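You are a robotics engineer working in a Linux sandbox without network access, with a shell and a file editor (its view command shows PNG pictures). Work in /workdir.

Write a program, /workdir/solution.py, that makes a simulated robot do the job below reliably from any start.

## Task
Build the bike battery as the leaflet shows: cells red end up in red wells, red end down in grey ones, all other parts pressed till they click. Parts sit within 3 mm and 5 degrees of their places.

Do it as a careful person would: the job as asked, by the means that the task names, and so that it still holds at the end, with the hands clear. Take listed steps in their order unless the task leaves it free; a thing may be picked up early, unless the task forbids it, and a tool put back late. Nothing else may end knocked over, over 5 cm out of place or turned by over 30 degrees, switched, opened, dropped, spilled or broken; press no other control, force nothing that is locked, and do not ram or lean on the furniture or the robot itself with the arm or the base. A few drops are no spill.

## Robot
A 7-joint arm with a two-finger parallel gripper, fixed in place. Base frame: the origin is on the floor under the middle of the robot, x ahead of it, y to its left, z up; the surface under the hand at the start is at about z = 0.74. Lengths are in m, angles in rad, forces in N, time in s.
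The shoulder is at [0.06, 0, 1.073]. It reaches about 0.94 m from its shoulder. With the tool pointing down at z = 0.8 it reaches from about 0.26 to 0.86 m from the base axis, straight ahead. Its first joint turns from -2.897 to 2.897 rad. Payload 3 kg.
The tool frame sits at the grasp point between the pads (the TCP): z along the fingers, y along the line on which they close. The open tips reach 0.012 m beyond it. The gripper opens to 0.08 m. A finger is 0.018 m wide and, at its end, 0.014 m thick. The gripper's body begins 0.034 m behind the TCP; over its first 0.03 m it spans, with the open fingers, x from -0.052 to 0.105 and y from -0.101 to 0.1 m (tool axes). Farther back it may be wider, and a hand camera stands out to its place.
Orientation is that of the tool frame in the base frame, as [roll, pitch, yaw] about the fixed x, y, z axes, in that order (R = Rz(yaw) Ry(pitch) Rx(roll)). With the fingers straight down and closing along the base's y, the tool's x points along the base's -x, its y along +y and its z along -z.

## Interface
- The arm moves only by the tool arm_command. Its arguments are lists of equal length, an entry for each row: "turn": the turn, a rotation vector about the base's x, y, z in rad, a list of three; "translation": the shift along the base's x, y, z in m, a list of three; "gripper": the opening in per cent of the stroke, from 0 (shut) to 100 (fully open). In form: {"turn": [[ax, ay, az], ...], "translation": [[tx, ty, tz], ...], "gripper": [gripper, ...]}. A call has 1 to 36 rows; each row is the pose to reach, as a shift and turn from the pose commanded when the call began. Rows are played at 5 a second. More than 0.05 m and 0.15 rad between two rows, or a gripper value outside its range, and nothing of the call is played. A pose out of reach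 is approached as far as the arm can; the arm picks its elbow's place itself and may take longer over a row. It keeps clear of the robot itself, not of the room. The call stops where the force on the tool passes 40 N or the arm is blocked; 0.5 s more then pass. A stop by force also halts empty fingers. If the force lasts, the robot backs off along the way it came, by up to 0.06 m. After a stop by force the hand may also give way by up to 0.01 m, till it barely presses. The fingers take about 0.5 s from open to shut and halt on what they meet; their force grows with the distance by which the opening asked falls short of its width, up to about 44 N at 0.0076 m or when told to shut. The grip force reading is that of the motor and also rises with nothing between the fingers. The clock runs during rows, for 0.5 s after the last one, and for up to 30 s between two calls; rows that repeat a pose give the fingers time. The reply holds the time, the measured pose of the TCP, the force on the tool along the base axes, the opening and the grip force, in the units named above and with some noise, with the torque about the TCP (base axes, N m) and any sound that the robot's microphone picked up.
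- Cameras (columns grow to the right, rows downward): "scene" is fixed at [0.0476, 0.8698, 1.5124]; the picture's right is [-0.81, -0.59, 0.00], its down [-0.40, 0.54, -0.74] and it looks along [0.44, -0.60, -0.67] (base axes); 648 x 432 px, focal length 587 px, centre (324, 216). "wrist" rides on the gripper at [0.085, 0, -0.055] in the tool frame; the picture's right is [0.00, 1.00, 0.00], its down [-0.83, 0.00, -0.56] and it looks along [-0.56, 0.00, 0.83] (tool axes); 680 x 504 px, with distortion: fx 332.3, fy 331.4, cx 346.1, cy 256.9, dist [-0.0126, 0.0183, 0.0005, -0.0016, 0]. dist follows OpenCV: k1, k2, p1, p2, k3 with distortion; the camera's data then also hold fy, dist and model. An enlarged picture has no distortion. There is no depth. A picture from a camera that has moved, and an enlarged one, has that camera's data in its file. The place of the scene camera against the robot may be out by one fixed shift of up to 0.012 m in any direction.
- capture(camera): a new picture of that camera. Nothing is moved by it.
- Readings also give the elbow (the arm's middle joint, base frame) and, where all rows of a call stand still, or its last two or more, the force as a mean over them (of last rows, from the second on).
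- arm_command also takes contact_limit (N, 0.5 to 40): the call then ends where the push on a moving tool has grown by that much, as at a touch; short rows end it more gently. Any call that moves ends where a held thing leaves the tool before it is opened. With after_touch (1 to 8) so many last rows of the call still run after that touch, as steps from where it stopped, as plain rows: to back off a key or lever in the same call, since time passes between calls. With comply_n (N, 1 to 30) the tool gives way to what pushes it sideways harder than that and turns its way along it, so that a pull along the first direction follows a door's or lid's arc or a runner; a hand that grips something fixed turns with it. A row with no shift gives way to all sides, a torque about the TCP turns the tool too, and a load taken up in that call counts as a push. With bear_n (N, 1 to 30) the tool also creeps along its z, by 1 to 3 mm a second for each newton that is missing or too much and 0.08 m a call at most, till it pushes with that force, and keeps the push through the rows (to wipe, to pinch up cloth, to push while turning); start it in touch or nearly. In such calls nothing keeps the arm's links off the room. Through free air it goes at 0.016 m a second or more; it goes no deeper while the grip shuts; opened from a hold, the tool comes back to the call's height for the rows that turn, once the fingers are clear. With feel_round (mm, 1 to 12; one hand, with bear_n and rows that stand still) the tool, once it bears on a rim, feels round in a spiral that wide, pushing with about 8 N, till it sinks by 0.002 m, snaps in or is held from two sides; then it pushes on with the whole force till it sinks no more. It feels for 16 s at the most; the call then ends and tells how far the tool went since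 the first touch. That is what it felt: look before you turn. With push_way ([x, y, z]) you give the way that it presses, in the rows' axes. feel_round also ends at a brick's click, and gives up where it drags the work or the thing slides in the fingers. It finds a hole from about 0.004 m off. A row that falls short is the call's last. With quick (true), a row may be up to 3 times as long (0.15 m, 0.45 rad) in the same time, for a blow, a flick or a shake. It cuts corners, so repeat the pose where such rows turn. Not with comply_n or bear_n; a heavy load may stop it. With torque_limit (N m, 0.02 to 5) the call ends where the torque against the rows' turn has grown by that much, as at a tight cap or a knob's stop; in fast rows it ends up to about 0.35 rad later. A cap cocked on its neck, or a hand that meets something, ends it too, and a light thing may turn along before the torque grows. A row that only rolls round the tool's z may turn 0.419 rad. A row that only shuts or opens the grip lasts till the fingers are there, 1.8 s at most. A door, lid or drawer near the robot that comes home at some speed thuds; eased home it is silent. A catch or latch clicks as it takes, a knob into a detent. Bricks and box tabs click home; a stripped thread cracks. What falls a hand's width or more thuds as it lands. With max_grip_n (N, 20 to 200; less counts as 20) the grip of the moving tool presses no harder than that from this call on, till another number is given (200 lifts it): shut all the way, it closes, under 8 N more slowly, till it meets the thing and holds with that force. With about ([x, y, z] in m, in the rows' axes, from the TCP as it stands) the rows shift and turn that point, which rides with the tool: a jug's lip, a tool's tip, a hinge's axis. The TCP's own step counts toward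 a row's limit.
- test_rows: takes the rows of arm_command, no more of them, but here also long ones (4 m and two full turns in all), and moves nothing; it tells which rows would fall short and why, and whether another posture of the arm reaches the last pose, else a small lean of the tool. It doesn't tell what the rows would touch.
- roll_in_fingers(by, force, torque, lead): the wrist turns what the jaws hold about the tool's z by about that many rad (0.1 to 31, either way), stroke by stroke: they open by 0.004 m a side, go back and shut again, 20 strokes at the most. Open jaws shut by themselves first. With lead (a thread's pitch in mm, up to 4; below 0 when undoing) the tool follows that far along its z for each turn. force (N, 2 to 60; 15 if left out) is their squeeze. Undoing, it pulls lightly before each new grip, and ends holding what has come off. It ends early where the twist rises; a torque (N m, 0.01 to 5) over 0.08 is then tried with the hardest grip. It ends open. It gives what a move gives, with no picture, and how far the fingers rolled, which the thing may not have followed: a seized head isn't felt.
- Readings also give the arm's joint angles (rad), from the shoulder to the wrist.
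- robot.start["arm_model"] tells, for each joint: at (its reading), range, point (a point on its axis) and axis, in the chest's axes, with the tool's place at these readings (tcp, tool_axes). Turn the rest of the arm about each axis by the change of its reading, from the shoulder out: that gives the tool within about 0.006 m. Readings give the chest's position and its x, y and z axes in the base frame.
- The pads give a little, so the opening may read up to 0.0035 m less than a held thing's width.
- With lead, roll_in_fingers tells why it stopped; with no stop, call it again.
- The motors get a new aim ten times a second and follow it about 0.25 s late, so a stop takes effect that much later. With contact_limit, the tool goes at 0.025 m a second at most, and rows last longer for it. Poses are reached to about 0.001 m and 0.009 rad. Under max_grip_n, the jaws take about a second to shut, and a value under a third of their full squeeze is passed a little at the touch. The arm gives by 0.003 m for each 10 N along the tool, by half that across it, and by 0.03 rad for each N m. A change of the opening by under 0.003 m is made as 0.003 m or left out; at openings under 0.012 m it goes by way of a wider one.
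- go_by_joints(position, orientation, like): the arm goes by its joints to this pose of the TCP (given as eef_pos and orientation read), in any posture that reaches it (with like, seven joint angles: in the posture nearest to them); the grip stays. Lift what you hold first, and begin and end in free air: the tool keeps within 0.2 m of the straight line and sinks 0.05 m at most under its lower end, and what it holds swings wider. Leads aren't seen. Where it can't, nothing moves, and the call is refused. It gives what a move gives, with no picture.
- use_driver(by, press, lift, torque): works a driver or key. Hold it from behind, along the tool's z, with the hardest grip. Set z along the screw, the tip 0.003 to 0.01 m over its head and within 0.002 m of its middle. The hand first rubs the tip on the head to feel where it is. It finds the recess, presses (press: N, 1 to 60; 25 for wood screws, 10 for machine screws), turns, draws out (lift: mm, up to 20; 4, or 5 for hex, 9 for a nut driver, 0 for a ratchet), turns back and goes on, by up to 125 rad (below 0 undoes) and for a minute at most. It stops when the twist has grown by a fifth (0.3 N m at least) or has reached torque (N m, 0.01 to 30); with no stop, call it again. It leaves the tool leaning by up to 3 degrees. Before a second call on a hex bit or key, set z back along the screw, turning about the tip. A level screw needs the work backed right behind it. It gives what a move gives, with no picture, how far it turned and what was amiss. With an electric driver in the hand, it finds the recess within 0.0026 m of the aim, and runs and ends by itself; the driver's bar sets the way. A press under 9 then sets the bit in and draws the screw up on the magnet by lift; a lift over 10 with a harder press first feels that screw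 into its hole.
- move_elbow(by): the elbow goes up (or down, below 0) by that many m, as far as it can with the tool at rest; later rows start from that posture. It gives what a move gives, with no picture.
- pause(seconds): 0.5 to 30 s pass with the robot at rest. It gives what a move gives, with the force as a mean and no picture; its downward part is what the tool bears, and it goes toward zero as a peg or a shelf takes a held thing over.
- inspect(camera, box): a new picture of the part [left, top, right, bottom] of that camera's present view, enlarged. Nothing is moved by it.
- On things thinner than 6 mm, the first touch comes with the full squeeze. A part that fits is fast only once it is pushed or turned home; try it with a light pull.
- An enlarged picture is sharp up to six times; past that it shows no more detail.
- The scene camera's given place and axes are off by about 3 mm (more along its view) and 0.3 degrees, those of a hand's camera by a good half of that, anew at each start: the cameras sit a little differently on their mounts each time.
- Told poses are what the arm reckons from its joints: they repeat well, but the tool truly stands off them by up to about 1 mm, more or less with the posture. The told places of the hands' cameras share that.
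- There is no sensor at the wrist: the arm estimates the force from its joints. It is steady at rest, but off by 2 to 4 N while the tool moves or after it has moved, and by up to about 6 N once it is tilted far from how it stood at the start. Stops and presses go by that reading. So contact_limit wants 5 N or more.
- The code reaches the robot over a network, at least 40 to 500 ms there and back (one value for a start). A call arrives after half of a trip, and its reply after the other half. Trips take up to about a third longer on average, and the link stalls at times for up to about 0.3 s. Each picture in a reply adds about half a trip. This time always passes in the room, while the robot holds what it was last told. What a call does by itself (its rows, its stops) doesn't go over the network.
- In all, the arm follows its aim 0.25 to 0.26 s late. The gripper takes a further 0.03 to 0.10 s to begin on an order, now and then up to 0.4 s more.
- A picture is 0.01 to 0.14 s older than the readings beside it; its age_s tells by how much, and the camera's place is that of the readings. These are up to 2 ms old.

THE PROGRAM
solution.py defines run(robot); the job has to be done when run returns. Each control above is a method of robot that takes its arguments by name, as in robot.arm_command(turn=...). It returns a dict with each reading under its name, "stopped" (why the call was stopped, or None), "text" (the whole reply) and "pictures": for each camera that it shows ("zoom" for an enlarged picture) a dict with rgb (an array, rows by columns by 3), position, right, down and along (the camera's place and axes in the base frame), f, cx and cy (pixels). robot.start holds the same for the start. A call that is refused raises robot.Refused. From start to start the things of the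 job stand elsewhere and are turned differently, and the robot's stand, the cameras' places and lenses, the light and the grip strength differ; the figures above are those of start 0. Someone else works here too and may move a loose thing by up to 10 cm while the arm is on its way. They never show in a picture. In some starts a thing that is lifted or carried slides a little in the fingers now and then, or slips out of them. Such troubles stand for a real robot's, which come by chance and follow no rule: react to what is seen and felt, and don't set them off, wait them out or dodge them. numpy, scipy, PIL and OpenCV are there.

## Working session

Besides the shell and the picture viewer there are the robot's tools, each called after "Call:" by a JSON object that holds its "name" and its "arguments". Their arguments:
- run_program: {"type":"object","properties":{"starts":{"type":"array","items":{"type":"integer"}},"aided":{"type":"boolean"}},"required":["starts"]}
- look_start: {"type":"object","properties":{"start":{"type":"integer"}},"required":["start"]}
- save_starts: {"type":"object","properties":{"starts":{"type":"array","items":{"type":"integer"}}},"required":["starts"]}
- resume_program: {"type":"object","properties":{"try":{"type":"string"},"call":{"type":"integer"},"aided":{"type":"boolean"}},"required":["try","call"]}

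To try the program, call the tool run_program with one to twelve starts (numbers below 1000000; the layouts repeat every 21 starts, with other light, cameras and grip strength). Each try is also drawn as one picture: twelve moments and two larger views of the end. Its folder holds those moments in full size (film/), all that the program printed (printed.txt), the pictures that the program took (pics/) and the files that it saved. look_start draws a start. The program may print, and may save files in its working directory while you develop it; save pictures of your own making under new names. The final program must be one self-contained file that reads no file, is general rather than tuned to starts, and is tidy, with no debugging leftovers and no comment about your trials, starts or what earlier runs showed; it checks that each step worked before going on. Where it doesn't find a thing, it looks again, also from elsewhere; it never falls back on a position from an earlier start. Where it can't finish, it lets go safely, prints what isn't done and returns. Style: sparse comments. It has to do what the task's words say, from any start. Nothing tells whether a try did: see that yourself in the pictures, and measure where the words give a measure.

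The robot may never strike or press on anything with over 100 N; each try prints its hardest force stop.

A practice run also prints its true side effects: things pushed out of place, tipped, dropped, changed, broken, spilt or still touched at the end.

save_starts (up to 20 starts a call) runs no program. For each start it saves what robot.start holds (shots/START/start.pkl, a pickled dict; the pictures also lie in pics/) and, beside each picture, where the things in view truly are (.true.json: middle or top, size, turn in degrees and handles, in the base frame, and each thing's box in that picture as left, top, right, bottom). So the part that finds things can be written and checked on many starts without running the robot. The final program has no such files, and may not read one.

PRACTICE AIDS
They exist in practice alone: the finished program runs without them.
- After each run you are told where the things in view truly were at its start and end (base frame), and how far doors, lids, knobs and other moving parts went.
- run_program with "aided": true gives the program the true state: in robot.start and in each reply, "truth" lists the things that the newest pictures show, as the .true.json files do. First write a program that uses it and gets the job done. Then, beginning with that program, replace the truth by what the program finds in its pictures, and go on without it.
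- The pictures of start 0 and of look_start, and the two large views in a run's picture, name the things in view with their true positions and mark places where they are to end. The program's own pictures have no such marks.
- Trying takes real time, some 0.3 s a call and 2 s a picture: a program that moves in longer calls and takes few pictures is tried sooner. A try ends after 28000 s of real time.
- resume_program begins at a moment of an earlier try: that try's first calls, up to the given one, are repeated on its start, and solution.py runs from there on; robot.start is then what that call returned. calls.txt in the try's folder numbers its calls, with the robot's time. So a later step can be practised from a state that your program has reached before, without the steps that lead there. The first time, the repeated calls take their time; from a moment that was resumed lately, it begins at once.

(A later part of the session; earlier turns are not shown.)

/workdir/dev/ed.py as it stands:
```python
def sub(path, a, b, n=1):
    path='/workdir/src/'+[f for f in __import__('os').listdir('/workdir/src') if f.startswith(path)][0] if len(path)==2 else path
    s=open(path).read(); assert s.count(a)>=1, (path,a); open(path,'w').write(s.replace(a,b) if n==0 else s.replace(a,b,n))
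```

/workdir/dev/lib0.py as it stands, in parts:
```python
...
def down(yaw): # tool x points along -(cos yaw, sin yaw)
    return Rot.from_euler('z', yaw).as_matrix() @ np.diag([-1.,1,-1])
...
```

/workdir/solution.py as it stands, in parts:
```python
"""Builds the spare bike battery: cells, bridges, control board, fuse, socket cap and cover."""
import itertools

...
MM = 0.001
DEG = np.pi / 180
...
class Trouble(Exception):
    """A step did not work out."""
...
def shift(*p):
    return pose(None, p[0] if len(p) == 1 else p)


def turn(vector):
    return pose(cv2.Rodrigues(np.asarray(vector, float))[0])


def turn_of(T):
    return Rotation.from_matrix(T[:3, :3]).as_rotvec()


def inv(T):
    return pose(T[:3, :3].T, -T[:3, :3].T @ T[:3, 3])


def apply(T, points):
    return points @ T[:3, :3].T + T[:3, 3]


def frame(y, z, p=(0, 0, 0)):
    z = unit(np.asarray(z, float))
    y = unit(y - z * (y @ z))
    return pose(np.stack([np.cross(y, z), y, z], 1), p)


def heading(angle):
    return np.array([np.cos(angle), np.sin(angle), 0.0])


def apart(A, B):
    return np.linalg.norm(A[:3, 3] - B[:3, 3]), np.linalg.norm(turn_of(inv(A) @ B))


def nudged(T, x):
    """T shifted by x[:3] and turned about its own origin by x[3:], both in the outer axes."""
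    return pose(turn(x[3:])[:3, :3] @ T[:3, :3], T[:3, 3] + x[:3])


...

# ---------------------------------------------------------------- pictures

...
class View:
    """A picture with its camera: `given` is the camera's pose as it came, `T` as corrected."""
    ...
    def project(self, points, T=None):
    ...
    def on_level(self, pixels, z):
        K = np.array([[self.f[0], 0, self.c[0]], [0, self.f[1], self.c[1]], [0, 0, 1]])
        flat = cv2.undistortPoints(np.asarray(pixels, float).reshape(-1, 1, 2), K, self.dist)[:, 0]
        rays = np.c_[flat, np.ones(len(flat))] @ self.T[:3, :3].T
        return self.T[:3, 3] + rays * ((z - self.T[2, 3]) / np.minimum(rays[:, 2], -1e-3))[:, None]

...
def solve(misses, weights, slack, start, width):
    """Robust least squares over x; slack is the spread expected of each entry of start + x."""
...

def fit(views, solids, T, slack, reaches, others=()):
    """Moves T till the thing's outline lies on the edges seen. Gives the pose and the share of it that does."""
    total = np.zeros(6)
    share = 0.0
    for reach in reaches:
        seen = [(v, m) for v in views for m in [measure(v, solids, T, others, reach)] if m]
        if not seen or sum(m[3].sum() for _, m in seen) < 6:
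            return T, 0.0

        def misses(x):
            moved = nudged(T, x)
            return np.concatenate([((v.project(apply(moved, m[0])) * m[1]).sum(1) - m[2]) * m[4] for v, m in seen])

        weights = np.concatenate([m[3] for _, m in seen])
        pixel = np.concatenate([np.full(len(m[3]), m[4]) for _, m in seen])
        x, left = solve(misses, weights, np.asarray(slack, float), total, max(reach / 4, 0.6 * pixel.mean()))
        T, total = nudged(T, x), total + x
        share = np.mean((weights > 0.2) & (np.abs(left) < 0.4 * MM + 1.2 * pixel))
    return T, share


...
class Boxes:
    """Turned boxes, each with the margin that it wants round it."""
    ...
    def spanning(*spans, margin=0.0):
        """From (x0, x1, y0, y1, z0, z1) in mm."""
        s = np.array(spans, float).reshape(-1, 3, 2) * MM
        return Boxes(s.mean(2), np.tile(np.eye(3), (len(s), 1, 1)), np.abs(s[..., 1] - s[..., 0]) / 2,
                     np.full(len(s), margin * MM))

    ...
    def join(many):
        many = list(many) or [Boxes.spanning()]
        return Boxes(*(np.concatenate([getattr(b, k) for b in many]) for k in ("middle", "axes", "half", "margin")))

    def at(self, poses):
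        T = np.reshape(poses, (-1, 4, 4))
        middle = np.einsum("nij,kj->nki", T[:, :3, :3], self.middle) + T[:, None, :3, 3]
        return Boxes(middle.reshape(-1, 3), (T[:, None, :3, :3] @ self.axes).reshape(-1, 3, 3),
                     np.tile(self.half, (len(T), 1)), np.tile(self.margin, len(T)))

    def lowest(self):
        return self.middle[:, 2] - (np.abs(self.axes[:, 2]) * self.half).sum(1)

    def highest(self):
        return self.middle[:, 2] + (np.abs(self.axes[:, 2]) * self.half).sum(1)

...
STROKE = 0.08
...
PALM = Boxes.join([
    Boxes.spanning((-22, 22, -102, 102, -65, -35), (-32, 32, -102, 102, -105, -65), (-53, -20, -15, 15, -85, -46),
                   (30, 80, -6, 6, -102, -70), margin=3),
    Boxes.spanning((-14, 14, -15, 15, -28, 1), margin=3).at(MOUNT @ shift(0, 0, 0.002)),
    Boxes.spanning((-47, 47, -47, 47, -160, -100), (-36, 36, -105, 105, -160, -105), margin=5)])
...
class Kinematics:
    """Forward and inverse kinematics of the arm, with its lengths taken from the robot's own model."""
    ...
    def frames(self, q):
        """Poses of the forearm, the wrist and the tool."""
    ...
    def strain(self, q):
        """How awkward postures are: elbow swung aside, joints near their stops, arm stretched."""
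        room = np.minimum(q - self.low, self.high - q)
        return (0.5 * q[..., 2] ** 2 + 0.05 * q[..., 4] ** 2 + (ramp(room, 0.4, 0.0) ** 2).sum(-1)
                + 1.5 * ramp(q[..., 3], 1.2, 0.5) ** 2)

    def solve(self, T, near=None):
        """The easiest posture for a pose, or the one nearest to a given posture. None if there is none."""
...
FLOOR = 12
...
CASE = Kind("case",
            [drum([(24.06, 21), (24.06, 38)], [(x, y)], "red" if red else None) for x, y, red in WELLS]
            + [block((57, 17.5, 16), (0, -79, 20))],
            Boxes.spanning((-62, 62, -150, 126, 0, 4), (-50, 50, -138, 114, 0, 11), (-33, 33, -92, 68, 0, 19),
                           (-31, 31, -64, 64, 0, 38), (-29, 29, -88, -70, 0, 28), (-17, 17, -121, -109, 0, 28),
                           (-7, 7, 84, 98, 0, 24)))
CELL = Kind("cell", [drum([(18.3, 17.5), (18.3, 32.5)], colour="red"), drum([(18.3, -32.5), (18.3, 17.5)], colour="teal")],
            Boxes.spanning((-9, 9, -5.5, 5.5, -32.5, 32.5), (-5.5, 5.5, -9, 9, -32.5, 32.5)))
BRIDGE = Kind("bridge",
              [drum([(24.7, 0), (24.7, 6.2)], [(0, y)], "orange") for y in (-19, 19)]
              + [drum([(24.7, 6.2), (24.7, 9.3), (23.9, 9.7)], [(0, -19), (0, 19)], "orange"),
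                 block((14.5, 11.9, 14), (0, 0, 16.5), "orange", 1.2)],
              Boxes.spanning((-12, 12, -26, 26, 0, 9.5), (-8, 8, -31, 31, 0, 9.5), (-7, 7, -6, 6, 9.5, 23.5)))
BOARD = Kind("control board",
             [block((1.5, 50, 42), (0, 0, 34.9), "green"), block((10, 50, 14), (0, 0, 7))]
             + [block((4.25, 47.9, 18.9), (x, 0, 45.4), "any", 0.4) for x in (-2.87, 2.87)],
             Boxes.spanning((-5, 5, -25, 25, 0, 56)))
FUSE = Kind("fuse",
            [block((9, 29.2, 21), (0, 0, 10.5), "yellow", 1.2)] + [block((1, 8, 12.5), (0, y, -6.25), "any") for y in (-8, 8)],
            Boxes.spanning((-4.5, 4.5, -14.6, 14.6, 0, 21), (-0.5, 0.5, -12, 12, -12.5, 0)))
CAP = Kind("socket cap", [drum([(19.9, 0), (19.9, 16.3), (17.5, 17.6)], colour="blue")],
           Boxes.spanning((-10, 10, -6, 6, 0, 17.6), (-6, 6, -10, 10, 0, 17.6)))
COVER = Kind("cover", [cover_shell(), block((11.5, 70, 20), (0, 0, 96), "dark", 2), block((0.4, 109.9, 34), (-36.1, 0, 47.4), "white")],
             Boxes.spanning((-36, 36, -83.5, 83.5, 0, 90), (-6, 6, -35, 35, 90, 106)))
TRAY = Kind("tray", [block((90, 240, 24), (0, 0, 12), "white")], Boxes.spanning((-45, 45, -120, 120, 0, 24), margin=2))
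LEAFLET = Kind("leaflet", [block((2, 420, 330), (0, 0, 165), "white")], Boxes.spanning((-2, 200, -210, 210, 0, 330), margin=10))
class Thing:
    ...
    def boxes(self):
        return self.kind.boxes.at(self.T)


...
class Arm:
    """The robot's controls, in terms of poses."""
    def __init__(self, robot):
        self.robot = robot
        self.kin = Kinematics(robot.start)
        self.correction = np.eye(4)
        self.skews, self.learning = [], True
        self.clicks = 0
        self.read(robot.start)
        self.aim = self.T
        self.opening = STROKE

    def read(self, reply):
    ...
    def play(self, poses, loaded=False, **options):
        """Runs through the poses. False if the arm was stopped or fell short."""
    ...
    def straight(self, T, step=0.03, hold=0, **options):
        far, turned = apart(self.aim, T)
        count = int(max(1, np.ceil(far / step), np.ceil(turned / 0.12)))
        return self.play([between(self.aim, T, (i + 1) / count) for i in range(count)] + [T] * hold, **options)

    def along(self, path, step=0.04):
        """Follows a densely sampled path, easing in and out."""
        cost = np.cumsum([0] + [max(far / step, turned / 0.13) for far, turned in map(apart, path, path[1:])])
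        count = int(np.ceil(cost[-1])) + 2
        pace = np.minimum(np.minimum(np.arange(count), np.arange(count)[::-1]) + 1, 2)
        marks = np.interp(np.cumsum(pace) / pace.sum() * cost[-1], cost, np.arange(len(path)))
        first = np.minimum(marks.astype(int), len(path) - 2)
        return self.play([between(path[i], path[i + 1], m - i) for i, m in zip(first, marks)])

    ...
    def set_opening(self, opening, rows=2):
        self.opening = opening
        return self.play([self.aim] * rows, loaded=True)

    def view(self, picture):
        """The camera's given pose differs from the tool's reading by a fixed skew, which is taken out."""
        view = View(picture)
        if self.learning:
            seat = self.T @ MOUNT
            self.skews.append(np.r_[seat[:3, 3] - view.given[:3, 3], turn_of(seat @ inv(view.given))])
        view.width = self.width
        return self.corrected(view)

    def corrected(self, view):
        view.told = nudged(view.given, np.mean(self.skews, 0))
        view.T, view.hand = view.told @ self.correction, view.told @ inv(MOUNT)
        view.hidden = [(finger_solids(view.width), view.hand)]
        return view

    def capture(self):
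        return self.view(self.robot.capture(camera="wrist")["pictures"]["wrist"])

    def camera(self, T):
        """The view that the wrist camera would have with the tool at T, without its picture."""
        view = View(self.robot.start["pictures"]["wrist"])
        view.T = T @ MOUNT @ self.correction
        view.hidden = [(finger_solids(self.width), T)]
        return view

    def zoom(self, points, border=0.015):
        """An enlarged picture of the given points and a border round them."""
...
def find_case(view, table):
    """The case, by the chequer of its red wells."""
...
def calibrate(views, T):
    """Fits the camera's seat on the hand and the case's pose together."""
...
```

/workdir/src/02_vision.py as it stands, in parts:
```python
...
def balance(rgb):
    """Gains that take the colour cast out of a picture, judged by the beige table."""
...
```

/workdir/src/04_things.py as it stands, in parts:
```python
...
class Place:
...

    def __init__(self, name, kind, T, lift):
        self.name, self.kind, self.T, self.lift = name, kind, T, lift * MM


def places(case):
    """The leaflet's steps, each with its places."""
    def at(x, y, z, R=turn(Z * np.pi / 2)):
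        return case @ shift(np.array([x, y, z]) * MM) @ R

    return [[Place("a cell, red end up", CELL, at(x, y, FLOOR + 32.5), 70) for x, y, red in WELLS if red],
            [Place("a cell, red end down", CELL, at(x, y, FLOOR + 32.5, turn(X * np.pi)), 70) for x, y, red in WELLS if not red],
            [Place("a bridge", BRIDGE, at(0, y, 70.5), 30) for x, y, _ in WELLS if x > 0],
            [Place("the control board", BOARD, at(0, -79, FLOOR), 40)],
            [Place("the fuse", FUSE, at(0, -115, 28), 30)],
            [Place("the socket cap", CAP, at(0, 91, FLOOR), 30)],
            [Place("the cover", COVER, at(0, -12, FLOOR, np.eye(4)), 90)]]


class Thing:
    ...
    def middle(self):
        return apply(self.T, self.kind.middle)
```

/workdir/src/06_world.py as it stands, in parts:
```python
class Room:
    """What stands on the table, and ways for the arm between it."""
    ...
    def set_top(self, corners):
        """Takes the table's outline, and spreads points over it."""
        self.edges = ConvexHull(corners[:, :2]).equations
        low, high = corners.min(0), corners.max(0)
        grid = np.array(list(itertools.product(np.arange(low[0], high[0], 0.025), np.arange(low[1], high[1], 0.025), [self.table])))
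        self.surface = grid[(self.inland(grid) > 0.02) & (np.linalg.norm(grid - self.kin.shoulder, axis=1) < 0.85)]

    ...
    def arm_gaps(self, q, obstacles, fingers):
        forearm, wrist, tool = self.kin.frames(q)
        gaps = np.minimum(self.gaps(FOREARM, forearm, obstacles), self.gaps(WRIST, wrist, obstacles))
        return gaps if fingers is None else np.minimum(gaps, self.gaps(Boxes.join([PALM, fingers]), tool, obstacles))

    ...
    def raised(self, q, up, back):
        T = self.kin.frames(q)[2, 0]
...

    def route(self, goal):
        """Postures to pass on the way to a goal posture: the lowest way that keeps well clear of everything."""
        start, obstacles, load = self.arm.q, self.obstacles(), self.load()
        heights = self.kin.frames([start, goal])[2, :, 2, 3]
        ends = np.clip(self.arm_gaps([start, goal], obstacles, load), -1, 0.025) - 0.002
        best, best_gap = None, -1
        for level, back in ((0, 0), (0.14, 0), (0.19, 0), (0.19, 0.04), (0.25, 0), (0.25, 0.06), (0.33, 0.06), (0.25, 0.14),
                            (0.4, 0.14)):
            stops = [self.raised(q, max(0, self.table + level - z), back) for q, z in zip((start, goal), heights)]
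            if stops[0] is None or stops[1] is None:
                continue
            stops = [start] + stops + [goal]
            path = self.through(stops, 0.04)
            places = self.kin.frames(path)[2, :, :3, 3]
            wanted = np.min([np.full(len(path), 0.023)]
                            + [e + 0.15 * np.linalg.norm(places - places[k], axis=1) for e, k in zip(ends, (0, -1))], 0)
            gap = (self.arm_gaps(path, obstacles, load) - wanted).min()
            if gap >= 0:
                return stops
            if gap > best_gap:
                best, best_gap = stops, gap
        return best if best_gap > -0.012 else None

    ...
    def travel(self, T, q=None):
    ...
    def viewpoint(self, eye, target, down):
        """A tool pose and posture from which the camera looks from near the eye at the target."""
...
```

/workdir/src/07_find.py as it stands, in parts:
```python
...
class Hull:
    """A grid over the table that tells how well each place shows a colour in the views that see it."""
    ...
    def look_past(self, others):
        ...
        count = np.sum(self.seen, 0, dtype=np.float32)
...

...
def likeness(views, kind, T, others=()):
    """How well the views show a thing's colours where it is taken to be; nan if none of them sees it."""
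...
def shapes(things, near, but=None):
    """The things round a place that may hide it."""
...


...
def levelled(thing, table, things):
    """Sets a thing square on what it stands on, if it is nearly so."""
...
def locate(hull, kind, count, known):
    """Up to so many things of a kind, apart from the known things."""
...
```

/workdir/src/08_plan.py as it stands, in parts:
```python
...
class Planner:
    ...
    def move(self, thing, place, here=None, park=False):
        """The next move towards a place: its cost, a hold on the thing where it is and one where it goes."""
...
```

```bash
cd /workdir && python - <<'EOF'
exec(open('/workdir/dev/ed.py').read())
sub('02','''def fit(views, solids, T, slack, reaches, others=()):
    """Moves T till the thing's outline lies on the edges seen. Gives the pose and the share of it that does."""
    total = np.zeros(6)
    share = 0.0
''','''def fit(views, solids, T, slack, reaches, others=(), axes=None):
    """Moves T, in the given axes, till the thing's outline lies on the edges seen. Also gives the share of it that does."""
    total = np.zeros(6)
    share = 0.0
    axes = shift(T[:3, 3]) if axes is None else axes
    local = inv(axes) @ T

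    def moved(x):
        return axes @ shift(total[:3] + x[:3]) @ turn(total[3:] + x[3:]) @ local

''')
sub('02','''            moved = nudged(T, x)
            return np.concatenate([((v.project(apply(moved, m[0]))''','''            return np.concatenate([((v.project(apply(moved(x), m[0]))''')
sub('02','''T, total = nudged(T, x), total + x
        share''','''T, total = moved(x), total + x
        share''')
sub('05','''        self.clicks = 0
''','''        self.clicks = 0
        self.gains = None
        self.lens = View(robot.start["pictures"]["wrist"])
''')
sub('05','''        view = View(picture)
''','''        if self.gains is None:
            self.gains = balance(picture["rgb"])
        view = View(picture, self.gains)
''')
sub('05','''        view = View(self.robot.start["pictures"]["wrist"])
''','''        view = copy.copy(self.lens)
''')
sub('01','import itertools','import copy\nimport itertools')
sub('05','''    def along(self''','''    def settle(self, T):
        """Takes out what the arm falls short of a pose by."""
        for _ in range(3):
            far, turned = apart(self.T, T)
            if far < 0.25 * MM and turned < 0.2 * DEG:
                break
            self.aim = self.T
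            self.play([T])
        self.aim = self.T

    def along(self''')
s=open('src/06_world.py').read()
a=s.index('    def route(self'); b=s.index('            if stops[0] is None')
s=s[:a]+'''    def headroom(self, tool):
        """How far the hand and its load are above the height of any loose thing."""
        tops = [t.boxes().highest().max() for t in self.things if t.kind in GRIPS and not t.placed and t is not self.held]
        return Boxes.join([PALM, self.load()]).at(tool).lowest().min() - max(tops + [self.table + 0.06]) - 0.018

    def route(self, goal):
        """Postures to pass on the way to a goal posture: the lowest way that keeps well clear of everything."""
        start, obstacles, load = self.arm.q, self.obstacles(), self.load()
        heights = [self.headroom(T) for T in self.kin.frames([start, goal])[2]]
        ends = np.clip(self.arm_gaps([start, goal], obstacles, load), -1, 0.025) - 0.002
        best, best_gap = None, -1
        for level, back in ((0, 0), (0.025, 0), (0.05, 0), (0.05, 0.04), (0.1, 0), (0.1, 0.06), (0.18, 0.06), (0.1, 0.14), (0.25, 0.14)):
            stops = [self.raised(q, max(0, level - z), back) for q, z in zip((start, goal), heights)]
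'''+s[b:]
open('src/06_world.py','w').write(s)
sub('04','''    def __init__(self, name, kind, T, lift):
        self.name, self.kind, self.T, self.lift = name, kind, T, lift * MM
''','''    def __init__(self, name, kind, T, lift, entry):
        self.name, self.kind, self.T, self.lift, self.entry = name, kind, T, lift * MM, entry * MM
        self.thing = None
''')
for a,b in (('32.5), 70)','32.5), 70, 26)'),('np.pi)), 70)','np.pi)), 70, 26)'),('70.5), 30)','70.5), 25, 7)'),('FLOOR), 40)','FLOOR), 30, 16)'),('28), 30)','28), 25, 12.5)'),('91, FLOOR), 30)','91, FLOOR), 25, 12)'),('np.eye(4)), 90)','np.eye(4)), 92, 82)')): sub('04',a,b)
EOF
cat > src/09_job.py <<'EOF'
# ---------------------------------------------------------------- the job

class Changed(Trouble):
    """The table is not as it was last seen."""


SURVEY = [(-200, 400, 50, 400), (-200, 140, 50, 140), (-200, -140, 50, -140), (-200, -400, 50, -400),
          (140, -330, 20, -400), (100, -80, 0, -150), (100, 80, 0, 150), (140, 330, 20, 400)]
CLOSE_UPS = [(-60, 0, (0, 80, -140)), (0, -30, (0, 0, -160)), (0, 0, (0, -100, -140)), (0, 0, (80, 100, -130)),
             (90, 0, (80, 0, -130)), (90, 25, (0, 0, -160)), (170, 0, (0, 100, -140)), (170, -30, (0, -50, -160))]
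PARTS = ((CELL, 10), (BRIDGE, 5), (FUSE, 1), (CAP, 1), (BOARD, 1))


class Eyes:
    """Finds things and keeps the room's record of them true."""

    def __init__(self, room):
        self.room, self.arm = room, room.arm
        self.case = None

    def first_look(self):
        room, arm = self.room, self.arm
        scene = View(arm.robot.start["pictures"]["scene"])
        way = scene.on_level([scene.c], room.table)[0] - room.kin.shoulder
        foot = room.kin.shoulder * (1, 1, 0) + Z * room.table
        for aside, height in ((0, 0.42), (0.35, 0.42), (-0.35, 0.42), (0, 0.5), (0.7, 0.45), (-0.7, 0.45)):
            out = heading(np.arctan2(way[1], way[0]) + aside)
            room.travel(*room.viewpoint(foot + 0.33 * out + Z * height, foot + 0.6 * out, out))
            view = arm.capture()
            self.case = find_case(view, room.table)
            if self.case is not None:
                return view
        raise Trouble("the battery case was not found")

    def close_ups(self):
        room, views = self.room, []
        for yaw, tilt, offset in CLOSE_UPS:
            T = self.case @ shift(0, 0, 0.035) @ turn(Z * yaw * DEG) @ frame(Y, -Z) @ turn(Y * tilt * DEG) @ shift(np.array(offset) * MM)
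            q = room.kin.solve(T)
            if q is not None and room.kin.strain(q) < 2 and room.arm_gaps(q, room.obstacles(), room.load())[0] > 0.01:
                room.travel(T, q)
                views.append(self.arm.zoom(apply(self.case, CASE.points), 0.01))
        return views

    def tour(self, offset=(0, 0, 0)):
        views = []
        self.arm.opening = STROKE
        for x, y, to_x, to_y in SURVEY:
            eye, target = apply(self.case, np.array([np.add((x, y, 420), offset), (to_x, to_y, 0)]) * MM)
            self.room.travel(*self.room.viewpoint(eye, target, np.sign(to_x - x) * self.case[:3, 0]))
            views.append(self.arm.capture())
        return views

    def begin(self):
        room, arm = self.room, self.arm
        views = [self.first_look()]
        room.walls = [Boxes.spanning((230, 600, -330, 330, 0, 150), (300, 600, -330, 330, 0, 330),
                                     (-400, 300, -600, 600, 0, 100)).at(self.case)]
        close = self.close_ups()
        views += self.tour()
        arm.learning = False
        self.case, arm.correction, share = calibrate([arm.corrected(v) for v in close + views], self.case)
        if share < 0.4:
            raise Trouble("the case could not be measured")
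        room.table = self.case[2, 3]
        room.things = [Thing(CASE, self.case)]
        self.survey(views)

    def survey(self, views=()):
        """Finds all loose things anew; looks again from elsewhere while some are missing."""
        room, views = self.room, list(views) or self.tour()
        for offset in ((-60, 70, -40), None):
            hull = Hull(views, self.case, (-0.27, -0.72, 0), (0.54, 0.72, 0.1))
            known = [t for t in room.things if t.placed or t.kind is CASE]
            whole = True
            for kind, count in ((LEAFLET, 1), (COVER, 1), (TRAY, 1), (STAND, 1)) + PARTS:
                count -= sum(t.kind is kind for t in known)
                found = locate(hull, kind, count, known) if count else []
                if kind in FURNITURE:
                    found = found or [t for t in room.things if t.kind is kind]
                known += [t if kind in FURNITURE else levelled(t, room.table, known) for t in found]
                whole &= len(found) == count
                if kind is COVER:
                    hull.look_past([(t.kind.solids, t.T) for t in known if t.kind in (LEAFLET, COVER) or t.placed])
            if whole or offset is None:
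                break
            views += self.tour(offset)
        room.things = known
        corners = cv2.convexHull(np.argwhere(hull.top)[:, ::-1].astype(np.int32))[:, 0]
        room.set_top(apply(hull.origin, np.c_[corners * hull.STEP, np.zeros(len(corners))]))
        back = apply(inv(self.case), room.surface)[:, 0].max() / MM
        room.walls = [Boxes.spanning((530, 700, -900, 900, -100, 1200), margin=10).at(self.case)]

    def others(self, thing):
        return shapes([t for t in self.room.things if t is not self.room.held], thing.middle(), thing)

    def refit(self, view, thing, reaches):
        """Fits a resting thing to one view. Gives how well it agrees."""
        kind, others = thing.kind, self.others(thing)
        yaw = 0 if kind.round and abs(thing.T[2, 2]) > 0.99 else 0.1
        slack = (0.01, 0.01, 0, 0, 0, yaw) if thing.level else (0.003, 0.003, 0.001, 0.03, 0.03, 0.05)
        T, share = fit([view], kind.solids, thing.T, slack, np.array(reaches) * MM, others)
        return T, share, likeness([view], kind, T, others)

    def in_hand(self, view):
        """Fits the held thing, which can slide and pivot between the pads."""
        room = self.room
        kind = room.held.kind
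        T, share = fit([view], kind.solids, view.hand @ room.in_hand, (0.002, 0.0004, 0.002, 0.01, 0.05, 0.01),
                       np.array([5, 4, 3, 2, 1.2, 0.8]) * MM, (), view.hand)
        return inv(view.hand) @ T, share, likeness([view], kind, T)

    def case_in(self, view):
        """The case as it shows in one close view, which takes out the arm's error at this posture."""
        room = self.room
        others = [(t.kind.solids, t.T) for t in room.things if t.placed]
        if room.held:
            others.append((room.held.kind.solids, view.hand @ room.in_hand))
        return fit([view], RIMS, self.case, (0.0005, 0.0005, 0.0003, 0, 0, 0.002), np.array([2, 1.5, 1, 0.7]) * MM, others)


class Hands:
    """Takes things and puts them down."""

    def __init__(self, room, eyes):
        self.room, self.arm, self.eyes = room, room.arm, eyes

    def reach(self, thing, hold):
        """Brings the open hand before a thing and looks at it closely."""
        room, arm, eyes = self.room, self.arm, self.eyes
        arm.opening = hold.opening
        before = hold.tool @ shift(0, 0, -BACK)
        above = shift(0, 0, max(0, -room.headroom(before))) @ before
        room.travel(above, room.kin.solve(above, hold.q))
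        T, share, like = eyes.refit(arm.capture(), thing, (6, 4, 3, 2))
        note('wide', thing, T, share, like)
        if not like > 0.4:
            raise Changed(f"the {thing.kind.name} is not where it was")
        hold.T, thing.T = T @ inv(thing.T) @ hold.T, T
        arm.straight(hold.tool @ shift(0, 0, -BACK))
        T, share, like = eyes.refit(arm.zoom(apply(thing.T, thing.kind.points), 0.01), thing, (3, 2, 1.2, 0.8))
        note('close', thing, T, share, like)
        if not like > 0.4:
            raise Changed(f"the {thing.kind.name} is not where it was")
        hold.T, thing.T = T @ inv(thing.T) @ hold.T, T

    def take(self, thing, hold):
        room, arm = self.room, self.arm
        self.reach(thing, hold)
        tool = hold.tool
        near = tool @ shift(0, 0, -0.028)
        arm.straight(near)
        arm.straight(tool, step=0.005, contact_limit=9)
        if apart(arm.T, tool)[0] > 2.5 * MM:
            arm.straight(tool @ shift(0, 0, -BACK))
            raise Changed(f"the fingers met something on the way to the {thing.kind.name}")
        arm.settle(tool)
        arm.set_opening(0, 3)
        if not -4.5 * MM < arm.width - hold.grip.width < 2 * MM:
            arm.set_opening(hold.opening)
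            arm.straight(tool @ shift(0, 0, -BACK))
            raise Changed(f"the {thing.kind.name} was not gripped")
        room.held, room.in_hand = thing, inv(arm.T) @ hold.T
        room.in_hand[1, 3] = inv(hold.grip.T)[1, 3]
        self.grip_width = arm.width
        arm.straight(shift(0, 0, 0.045) @ arm.aim, step=0.012)
        self.check()

    def check(self, more=()):
        """Looks at the held thing, and at more points if given."""
        room, arm = self.room, self.arm
        thing = room.held
        if arm.width < self.grip_width - 2.5 * MM:
            room.held = None
            raise Changed(f"the {thing.kind.name} slipped out of the fingers")
        view = arm.zoom(np.vstack([apply(arm.T @ room.in_hand, thing.kind.points), *more]), 0.008)
        T, share, like = self.eyes.in_hand(view)
        note('hand', thing, T, share, like)
        room.in_hand = T
        return view

    def release(self, opening):
        room, arm = self.room, self.arm
        room.held.T = arm.T @ room.in_hand
        room.held = None
        arm.set_opening(opening, 3)
        arm.straight(arm.aim @ shift(0, 0, -BACK), step=0.015)

    def hover(self, T, hold, height):
        room = self.room
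        above = shift(0, 0, height) @ T @ inv(room.in_hand)
        room.travel(above, room.kin.solve(above, hold.q))

    def lay(self, hold):
        room, arm, thing = self.room, self.arm, self.room.held
        self.hover(hold.T, hold, 0.03)
        self.check()
        tool = hold.T @ inv(room.in_hand)
        arm.straight(shift(0, 0, 0.006) @ tool)
        arm.straight(shift(0, 0, -0.004) @ tool, step=0.0015, contact_limit=5)
        self.release(hold.opening)
        thing.T = shift(0, 0, hold.T[2, 3] - thing.T[2, 3]) @ thing.T
        levelled(thing, room.table, room.things)

    def fit_in(self, hold, place):
        room, arm, thing = self.room, self.arm, self.room.held
        self.hover(hold.T, hold, place.lift)
        view = self.check([apply(self.eyes.case, CASE.points[::20])[np.linalg.norm(apply(self.eyes.case, CASE.points[::20]) - place.T[:3, 3], axis=1) < 0.06]])
        case, share = self.eyes.case_in(view)
        note('case', case, self.eyes.case, share)
        tool = case @ inv(self.eyes.case) @ hold.T @ inv(room.in_hand)
        start = shift(0, 0, place.entry + 0.004) @ tool
        arm.straight(start, step=0.015)
        arm.settle(start)
        self.push(tool, place)
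        self.release(hold.opening)
        thing.T, thing.placed, place.thing = place.T, True, thing

    def push(self, tool, place):
        self.arm.straight(shift(0, 0, -0.003) @ tool, step=0.003, contact_limit=7)


class Job:
    def __init__(self, robot):
        self.arm = Arm(robot)
        self.room = Room(self.arm)
        self.planner = Planner(self.room)
        self.eyes = Eyes(self.room)
        self.hands = Hands(self.room, self.eyes)
        self.steps = []

    def candidates(self, place):
        loose = [t for t in self.room.things if t.kind is place.kind and not t.placed]
        right = [t for t in loose if place.kind is not CELL or t.T[2, 2] * place.T[2, 2] > -0.3]
        return sorted(right or loose, key=lambda t: np.linalg.norm(t.middle() - place.T[:3, 3]))

    def advance(self, place):
        """One move that brings a place nearer to being filled."""
        planner, hands = self.planner, self.hands
        things = self.candidates(place)
        if not things:
            raise Changed(f"{place.name} was not found")
        for thing in things:
            cost, here, there = planner.move(thing, place)
            if here:
                break
        else:
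            raise Trouble("no plan")
        note('plan', place.name, cost, here, there)
        hands.take(thing, here)
        if there.home:
            hands.fit_in(there, place)
        else:
            hands.lay(there)

    def work(self):
        for step in self.steps:
            for place in step:
                troubles = 0
                while place.thing is None:
                    checkpoint(self)
                    try:
                        self.advance(place)
                    except Changed as trouble:
                        print(trouble)
                        troubles += 1
                        if troubles > 2:
                            raise
                        self.eyes.survey()
EOF
cat > dev/x_dbg.py <<'EOF'
import pickle, time, os, re
np.set_printoptions(precision=2, suppress=True, linewidth=220)
KINDS={k.name:k for k in (CASE,CELL,BRIDGE,BOARD,FUSE,CAP,COVER,TRAY,STAND,LEAFLET)}
DBG={'job':None,'calls':0,'verbose':True}
def d6(A,B):
    return np.r_[(A[:3,3]-B[:3,3])/MM, turn_of(A@inv(B))/DEG]
def note(tag,*a):
    job=DBG['job']; n=DBG['calls']
    if tag in('wide','close'): print(f'  [{n}] {tag} {a[0].kind.name} moved {d6(a[1],a[0].T)} share {a[2]:.2f} like {a[3]:.2f}')
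    elif tag=='hand':
        print(f'  [{n}] hand moved {d6(a[1],job.room.in_hand)} share {a[2]:.2f} like {a[3]:.2f}')
    elif tag=='case': print(f'  [{n}] case {d6(a[0],a[1])} share {a[2]:.2f}')
    elif tag=='plan':
        f=lambda h:f't{np.degrees(np.arccos(-h.tool[2,2].clip(-1,1))):.0f}o{(h.opening-h.grip.width)/2/MM:.0f}'
        print(f'[{n}] t={job.arm.reply["time"]:.0f} PLAN {a[0]} {a[1]:.1f} w{a[2].grip.width/MM:.0f} {f(a[2])}>{f(a[3])} home={a[3].home} from {apply(inv(job.eyes.case),a[2].T[:3,3])/MM}')
    else: print(f'  [{n}]',tag,*a)
class Proxy:
    def __init__(s,r): s.r=r; s.start=r.start; s.Refused=r.Refused; s.last=None
    def __getattr__(s,name):
        f=getattr(s.r,name)
        def g(**k):
            DBG['calls']+=1
            r=f(**k)
            if 'eef_pos' in r:
                extra=[l for l in r['text'].split('\n') if not re.match(r'(time|eef_pos|orientation|wrist_force|torque|gripper_width|gripper_force|joint angles|elbow|chest|mean force|mean torque)',l) and l.strip()]
                opts={a:b for a,b in k.items() if a not in('turn','translation','gripper','position','orientation','like')}
                if extra or r['stopped'] or (DBG['verbose'] and opts) or name!='arm_command':
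                    job=DBG['job']; p=np.array(r['eef_pos'])
                    if job.eyes.case is not None: p=apply(inv(job.eyes.case),p)
                    print(f'    [{DBG["calls"]}] {name} {opts} at {p/MM} F {np.array(r["wrist_force"])} w {r["gripper_width"]/MM:.1f} | {" ".join(extra)[:200]}')
            return r
        return g
def checkpoint(job):
    a,r=job.arm,job.room
    st=dict(kin=vars(a.kin),arm={k:v for k,v in vars(a).items() if k not in('robot','kin','reply','lens')},lens={k:v for k,v in vars(a.lens).items() if k!='rgb'},
        room={k:v for k,v in vars(r).items() if k in('table','edges','surface','in_hand')},walls=[vars(w) for w in r.walls],
        things=[(t.kind.name,{k:v for k,v in vars(t).items() if k!='kind'}) for t in r.things],held=r.things.index(r.held) if r.held else None,
        eyes={k:v for k,v in vars(job.eyes).items() if k not in('room','arm')},hands={k:v for k,v in vars(job.hands).items() if isinstance(v,(int,float,np.ndarray))},
        filled=[r.things.index(p.thing) if p.thing else None for s in job.steps for p in s],calls=DBG['calls'])
    pickle.dump(st,open(f'ck{DBG["calls"]}.pkl','wb'))
def restore(robot,path):
    st=pickle.load(open(path,'rb')); job=Job.__new__(Job); a=Arm.__new__(Arm); a.kin=Kinematics.__new__(Kinematics); vars(a.kin).update(st['kin']); vars(a).update(st['arm'])
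    a.lens=View.__new__(View); vars(a.lens).update(st['lens']); a.robot=Proxy(robot); a.reply={'time':0}
    job.arm=a; r=job.room=Room(a); vars(r).update(st['room']); r.walls=[Boxes(**w) for w in st['walls']]
    for n,v in st['things']:
        t=Thing(KINDS[n],None); vars(t).update(v); r.things.append(t)
    r.held=None if st['held'] is None else r.things[st['held']]
    job.planner=Planner(r); job.eyes=Eyes(r); vars(job.eyes).update(st['eyes']); job.hands=Hands(r,job.eyes); vars(job.hands).update(st['hands'])
    job.steps=places(job.eyes.case)
    for p,k in zip(sum(job.steps,[]),st['filled']): p.thing=None if k is None else r.things[k]
    DBG['job']=job; DBG['calls']=st['calls']
    return job
def fresh(robot):
    job=DBG['job']=Job(Proxy(robot))
    job.eyes.begin(); job.steps=places(job.eyes.case)
    print('case',job.eyes.case[:3,3]/MM,d6(job.arm.correction,np.eye(4)),len(job.room.things))
    return job
EOF
cat > dev/x1.py <<'EOF'
def run(robot):
    job=fresh(robot)
    job.steps=job.steps[:2]
    job.work(); checkpoint(job)
EOF
cat build.sh; cat > build.sh <<'EOF'
#!/bin/sh
cd /workdir && cat src/0*.py "$@" > solution.py && python -m py_compile solution.py
EOF
./build.sh dev/x_dbg.py dev/x1.py
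```

```text
#!/bin/bash
cd /workdir; cat src/0*.py $1 > solution.py; python3 -m py_compile solution.py && echo built $(wc -l < solution.py)
```

Call:
{"name": "run_program", "arguments": {"starts": [0]}}

```text
start 0: the program ran to its end; ended at 449 s after 251 calls; force stops 0; side effects: none; picture: runs/010_start0/film.png
truly, at the start (base frame, m): battery cell middle [0.434, 0.574, 0.772], turned -21.0 degrees; battery cell middle [0.591, 0.678, 0.772], turned 74.0 degrees; battery cell middle [0.516, 0.519, 0.776], turned -13.0 degrees; battery cell middle [0.564, 0.521, 0.776], turned 24.0 degrees; battery cell middle [0.374, 0.441, 0.772], turned 147.0 degrees; battery cell middle [0.566, 0.473, 0.776], turned 98.0 degrees; battery cell middle [0.52, 0.423, 0.776], turned 135.0 degrees; battery cell middle [0.568, 0.425, 0.776], turned 172.0 degrees; battery cell middle [0.38, 0.275, 0.772], turned -13.0 degrees; battery cell middle [0.57, 0.377, 0.776], turned -114.0 degrees; cell bridge middle [0.686, 0.22, 0.751], turned -91.0 degrees; cell bridge middle [0.675, 0.146, 0.751], turned -58.0 degrees; cell bridge middle [0.481, -0.027, 0.751], turned -49.0 degrees; cell bridge middle [0.668, 0.059, 0.751], turned 161.0 degrees; cell bridge middle [0.632, -0.29, 0.751], turned -87.0 degrees; control board middle [0.683, -0.045, 0.776], turned -101.0 degrees
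truly, at the end (base frame, m): battery cell middle [0.559, 0.217, 0.786], turned -57.0 degrees; battery cell middle [0.521, 0.243, 0.786], turned -58.0 degrees; battery cell middle [0.521, 0.218, 0.786], turned 59.0 degrees; battery cell middle [0.559, 0.243, 0.786], turned 93.0 degrees; battery cell middle [0.521, 0.191, 0.786], turned -94.0 degrees; battery cell middle [0.559, 0.191, 0.786], turned 34.0 degrees; battery cell middle [0.521, 0.165, 0.786], turned 124.0 degrees; battery cell middle [0.559, 0.165, 0.786], turned -63.0 degrees; battery cell middle [0.521, 0.14, 0.786], turned -68.0 degrees; battery cell middle [0.559, 0.139, 0.786], turned 29.0 degrees; cell bridge middle [0.686, 0.22, 0.751], turned -91.0 degrees; cell bridge middle [0.675, 0.146, 0.751], turned -58.0 degrees; cell bridge middle [0.481, -0.027, 0.751], turned -49.0 degrees; cell bridge middle [0.632, -0.29, 0.751], turned -87.0 degrees; plug-in fuse middle [0.586, -0.075, 0.744], turned 64.0 degrees; socket cap middle [0.41, 0.078, 0.749], turned -54.0 degrees
ell moved [-2.6  -0.96  0.    0.    0.    0.  ] share 0.97 like 0.83
    [235] arm_command {} at [ 23.04 327.78  90.58] F [0.5 0.6 0. ] w 34.0 | joints allow a turn about the tool's z of: [1.92, -4.363]
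    [236] arm_command {'contact_limit': 9} at [ 22.64 327.18  61.68] F [0.6 0.3 0.7] w 34.0 | joints allow a turn about the tool's z of: [1.92, -4.538]
    [237] arm_command {} at [ 23.24 327.78  61.68] F [-0.4 -0.1  0.2] w 34.0 | joints allow a turn about the tool's z of: [1.92, -4.538]
    [238] arm_command {} at [ 23.04 327.88  61.78] F [0.2 0.1 0.7] w 34.0 | joints allow a turn about the tool's z of: [1.92, -4.538]
    [239] arm_command {} at [ 22.64 328.38  62.68] F [-0.4  0.9 -0.9] w 34.0 | joints allow a turn about the tool's z of: [1.92, -4.538]
    [240] arm_command {} at [ 22.54 328.28  62.28] F [-0.3  0.6 -0.7] w 18.4 | joints allow a turn about the tool's z of: [1.92, -4.538]
    [241] arm_command {} at [ 22.44 328.28 107.28] F [-0.1  0.6 -1.7] w 18.4 | joints allow a turn about the tool's z of: [1.92, -4.363]
  [242] hand moved [ 0.75  0.12 -0.49 -0.24 -2.94 -0.02] share 0.73 like 0.84
    [243] arm_command {} at [ 19.35  54.08 139.28] F [-0.1  1.1  0.4] w 18.4 | joints allow a turn about the tool's z of: [3.84, -3.142]
  [244] hand moved [-0.98 -0.16  0.93 -0.38  0.73 -0.05] share 0.64 like 0.88
  [244] case [ 0.19 -0.7   0.42  0.    0.   -0.19] share 0.64
    [245] arm_command {} at [ 19.45  51.98 100.78] F [-0.1  0.6  1.3] w 18.4 | joints allow a turn about the tool's z of: [3.84, -3.142]
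    [246] arm_command {} at [ 18.55  51.28 101.98] F [-0.4  0.1  0.1] w 18.4 | joints allow a turn about the tool's z of: [3.84, -3.142]
    [247] arm_command {} at [19.45 51.88 99.98] F [ 0.4  0.4 -0.5] w 18.4 | joints allow a turn about the tool's z of: [3.84, -3.142]
    [248] arm_command {} at [ 19.85  51.98 101.28] F [ 0.1  0.3 -0.7] w 18.4 | joints allow a turn about the tool's z of: [3.84, -3.142]
    [249] arm_command {'contact_limit': 7} at [19.25 51.68 72.68] F [-0.6  0.2  1. ] w 18.4 | joints allow a turn about the tool's z of: [3.84, -3.142] stopped in row 12: the force on the tool changed by as much as was asked; the commanded pose now lies on the row's line, as far along as the t
    [250] arm_command {} at [19.15 51.68 72.58] F [-0.3  0.5  0.8] w 24.1 | joints allow a turn about the tool's z of: [3.84, -3.142]
    [251] arm_command {} at [ 17.65  53.78 117.78] F [0.6 0.6 0. ] w 24.1 | joints allow a turn about the tool's z of: [3.84, -3.142]
```

```bash
cd /workdir && ls runs/010_start0 | tr '\n' ' ' && python - <<'EOF'
exec(open('/workdir/dev/ed.py').read())
sub('dev/x_dbg.py',"|mean force|mean torque)","|mean force|mean torque|joints allow)")
EOF
grep -v "arm_command {} " runs/010_start0/printed.txt | sed 's/| joints allow[^]]*\]//; s/the force on the tool changed.*//' | cut -c1-150 | head -90
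```

```text
calls.txt ck101.pkl ck122.pkl ck146.pkl ck167.pkl ck188.pkl ck209.pkl ck230.pkl ck251.pkl ck37.pkl ck58.pkl ck80.pkl film film.png pics printed.txt solution.py     [25] go_by_joints {} at [-118.9 -140.7  359.6] F [-0.1  0.9  0.1] w 79.9 | 
case [539.69 192.21 739.72] [-1.08 -1.11 -1.84 -0.05 -0.11 -0.08] 23
[37] t=71 PLAN a cell, red end up 0.0 w18 t0o8>t0o8 home=True from [-160.12   83.21   32.5 ]
  [39] wide cell moved [ 0.09 -0.22  0.    0.    0.    0.  ] share 0.85 like 0.91
  [41] close cell moved [-0.17  0.21  0.    0.    0.    0.  ] share 0.71 like 0.93
    [43] arm_command {'contact_limit': 9} at [-160.03   82.71   51.28] F [0.2 1.5 0.4] w 34.0 
  [49] hand moved [-0.46  0.18 -0.02 -0.14 -0.11 -0.01] share 0.96 like 0.99
  [51] hand moved [ 0.03 -0.02 -0.03  0.01  0.15 -0.09] share 0.96 like 0.96
  [51] case [-0.03 -0.1  -0.12  0.    0.    0.02] share 0.88
    [56] arm_command {'contact_limit': 7} at [-19.33 -52.09  64.58] F [-1.2  0.8  0.9] w 18.4  stopped in row 12: 
[58] t=124 PLAN a cell, red end up 0.0 w18 t0o8>t0o8 home=True from [ 28.03 233.06  36.5 ]
    [60] go_by_joints {} at [ 28.18 233.47 102.18] F [-0.3  1.  -1.1] w 34.3 | 
  [61] wide cell moved [ 0.01 -0.08  0.    0.    0.    0.  ] share 0.87 like 0.95
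  [63] close cell moved [ 0.14 -0.27  0.    0.    0.    0.  ] share 0.88 like 0.98
    [65] arm_command {'contact_limit': 9} at [ 27.78 232.67  55.38] F [-0.2  0.9  0.6] w 34.3 
  [71] hand moved [-0.42 -0.06 -0.04  0.23 -0.05  0.21] share 0.97 like 0.95
  [73] hand moved [-0.09  0.23  0.06 -0.49  0.11  0.11] share 0.94 like 1.00
  [73] case [-0.38 -0.06  0.26  0.    0.   -0.03] share 0.97
    [78] arm_command {'contact_limit': 7} at [ 18.99 -26.52  65.18] F [-1.6  0.1  1.2] w 18.4  stopped in row 11: 
[80] t=161 PLAN a cell, red end up 0.0 w18 t0o8>t0o8 home=True from [-166.11  249.18   32.5 ]
  [82] wide cell moved [0.47 0.01 0.   0.   0.   0.  ] share 0.88 like 0.84
  [84] close cell moved [-0.25 -0.07  0.    0.    0.    0.  ] share 0.87 like 0.88
    [86] arm_command {'contact_limit': 9} at [-166.31  249.61   50.68] F [ 1.1 -0.1  0.2] w 34.3 
  [92] hand moved [-0.75  0.05  0.12  0.29 -0.08 -0.08] share 0.87 like 1.00
  [94] hand moved [-0.07  0.17 -0.03 -0.17 -0.05  0.02] share 0.88 like 0.96
  [94] case [-0.07 -0.79  0.4   0.    0.   -0.17] share 0.95
    [99] arm_command {'contact_limit': 7} at [-18.59  -0.79  64.88] F [-0.8  0.5  1.1] w 18.4  stopped in row 11: 
[101] t=197 PLAN a cell, red end up 0.0 w18 t0o8>t0o8 home=True from [-105.95  381.76   32.5 ]
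  [103] wide cell moved [-0.02 -0.2   0.    0.    0.    0.  ] share 0.87 like 0.98
  [105] close cell moved [-0.08 -0.21  0.    0.    0.    0.  ] share 0.65 like 0.97
    [107] arm_command {'contact_limit': 9} at [-105.72  381.37   50.98] F [-0.4 -0.4  0.6] w 34.3 
  [113] hand moved [-0.9   0.12  0.04  0.17 -0.08  0.02] share 0.87 like 0.98
  [115] hand moved [-0.03  0.   -0.06  0.02  0.07 -0.05] share 0.98 like 0.99
  [115] case [ 0.08 -0.88  0.33  0.    0.   -0.19] share 0.95
    [120] arm_command {'contact_limit': 7} at [19.33 25.18 64.68] F [0.9 0.5 0.2] w 18.0  stopped in row 11: 
[122] t=232 PLAN a cell, red end up 0.9 w18 t30o8>t30o8 home=True from [ 50.93 485.98  32.5 ]
    [125] go_by_joints {} at [ 35.74 469.87 103.98] F [0.6 1.4 0.6] w 34.0 | 
  [126] wide cell moved [ 0.36 -0.66  0.    0.    0.    0.  ] share 0.62 like 0.89
  [128] close cell moved [0.27 0.03 0.   0.   0.   0.  ] share 0.47 like 0.89
    [130] arm_command {'contact_limit': 9} at [ 51.36 485.36  51.38] F [ 2.4  1.6 -0.1] w 34.0 
  [136] hand moved [-1.42  0.23  1.39 -0.18  1.49 -0.13] share 0.60 like 0.57
    [138] go_by_joints {} at [-18.15  49.5  134.98] F [ 0.2 -0.2 -0.9] w 18.4 | 
  [139] hand moved [ 0.64 -0.24 -1.09  0.72 -1.57  0.44] share 0.96 like 0.93
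  [139] case [-0.34 -1.08  0.44  0.    0.   -0.1 ] share 0.96
    [144] arm_command {'contact_limit': 7} at [-19.15  49.71  65.18] F [-0.1 -0.4  0.9] w 18.4  stopped in row 11: 
[146] t=276 PLAN a cell, red end down 1.2 w18 t0o8>t0o3 home=True from [ 30.08 184.94  36.5 ]
  [148] wide cell moved [-0.45  0.62  0.    0.    0.    0.  ] share 0.74 like 0.79
  [150] close cell moved [-0.05  0.43  0.    0.    0.    0.  ] share 0.70 like 0.81
    [152] arm_command {'contact_limit': 9} at [ 29.34 186.07  62.28] F [-0.1  0.2  0. ] w 34.3 
  [158] hand moved [ 0.32  0.27 -0.38 -0.2  -3.09 -0.04] share 0.70 like 0.86
  [160] hand moved [-0.19  0.02  0.12 -0.19  0.27  0.  ] share 0.53 like 0.86
  [160] case [-0.13 -0.96  0.07  0.    0.   -0.03] share 0.88
    [165] arm_command {'contact_limit': 7} at [ 19.37 -52.02  72.58] F [-0.3  1.   0.6] w 18.4  stopped in row 11: 
[167] t=315 PLAN a cell, red end down 1.2 w18 t0o8>t0o3 home=True from [-19.96 230.86  36.5 ]
  [169] wide cell moved [ 0.08 -1.04  0.    0.    0.    0.  ] share 0.71 like 0.82
  [171] close cell moved [ 0.14 -0.59  0.    0.    0.    0.  ] share 0.63 like 0.81
    [173] arm_command {'contact_limit': 9} at [-20.13 229.71  61.78] F [-0.4  0.   0.7] w 34.3 
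  [179] hand moved [ 0.02  0.1  -0.37  0.36 -3.01  0.01] share 0.62 like 0.88
  [181] hand moved [-1.34 -0.11  1.52  0.22  0.59 -0.04] share 0.61 like 0.86
  [181] case [-0.3  -0.72  0.01  0.    0.    0.08] share 0.80
    [186] arm_command {'contact_limit': 7} at [-19.01 -26.49  71.58] F [-0.4  0.2  0.5] w 18.0  stopped in row 12: 
[188] t=348 PLAN a cell, red end down 1.2 w18 t0o8>t0o3 home=True from [ 25.77 280.7   36.5 ]
  [190] wide cell moved [ 0.85 -0.28  0.    0.    0.    0.  ] share 0.43 like 0.71
  [192] close cell moved [ 0.22 -0.57  0.    0.    0.    0.  ] share 0.63 like 0.70
    [194] arm_command {'contact_limit': 9} at [ 27.11 279.77  61.58] F [0.4 0.7 0.8] w 34.0 
  [200] hand moved [ 0.13  0.25 -0.22  0.12 -2.75  0.01] share 0.66 like 0.79
  [202] hand moved [-0.93  0.13  1.11 -0.23  0.55  0.06] share 0.55 like 0.90
  [202] case [ 0.05 -1.25  0.19  0.    0.    0.05] share 0.82
    [207] arm_command {'contact_limit': 7} at [19.61 -0.82 72.38] F [-0.4  1.6  0.1] w 18.0  stopped in row 12: 
[209] t=382 PLAN a cell, red end down 1.2 w18 t0o8>t0o3 home=True from [-24.3  326.71  36.5 ]
  [211] wide cell moved [3.72 1.49 0.   0.   0.   0.  ] share 0.60 like 0.80
  [213] close cell moved [-4.64 -2.01  0.    0.    0.    0.  ] share 0.85 like 0.81
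    [215] arm_command {'contact_limit': 9} at [-24.76 326.01  62.28] F [0.  0.2 0.9] w 34.0 
  [221] hand moved [ 0.32  0.12 -0.52 -0.04 -3.12  0.02] share 0.56 like 0.86
  [223] hand moved [-3.07  0.07  3.46  0.25  1.31  0.04] share 0.65 like 0.85
  [223] case [-0.03 -0.7   0.09  0.    0.   -0.02] share 0.82
    [228] arm_command {'contact_limit': 7} at [-18.67  23.11  93.38] F [1.  2.8 1.2] w 18.0  stopped in row 6: 
[230] t=415 PLAN a cell, red end down 1.2 w18 t0o8>t0o3 home=True from [ 23.73 328.56  36.5 ]
  [232] wide cell moved [1.83 0.4  0.   0.   0.   0.  ] share 0.67 like 0.84
  [234] close cell moved [-2.6  -0.96  0.    0.    0.    0.  ] share 0.97 like 0.83
    [236] arm_command {'contact_limit': 9} at [ 22.64 327.18  61.68] F [0.6 0.3 0.7] w 34.0 
  [242] hand moved [ 0.75  0.12 -0.49 -0.24 -2.94 -0.02] share 0.73 like 0.84
  [244] hand moved [-0.98 -0.16  0.93 -0.38  0.73 -0.05] share 0.64 like 0.88
  [244] case [ 0.19 -0.7   0.42  0.    0.   -0.19] share 0.64
    [249] arm_command {'contact_limit': 7} at [19.25 51.68 72.68] F [-0.6  0.2  1. ] w 18.4  stopped in row 12: 
```

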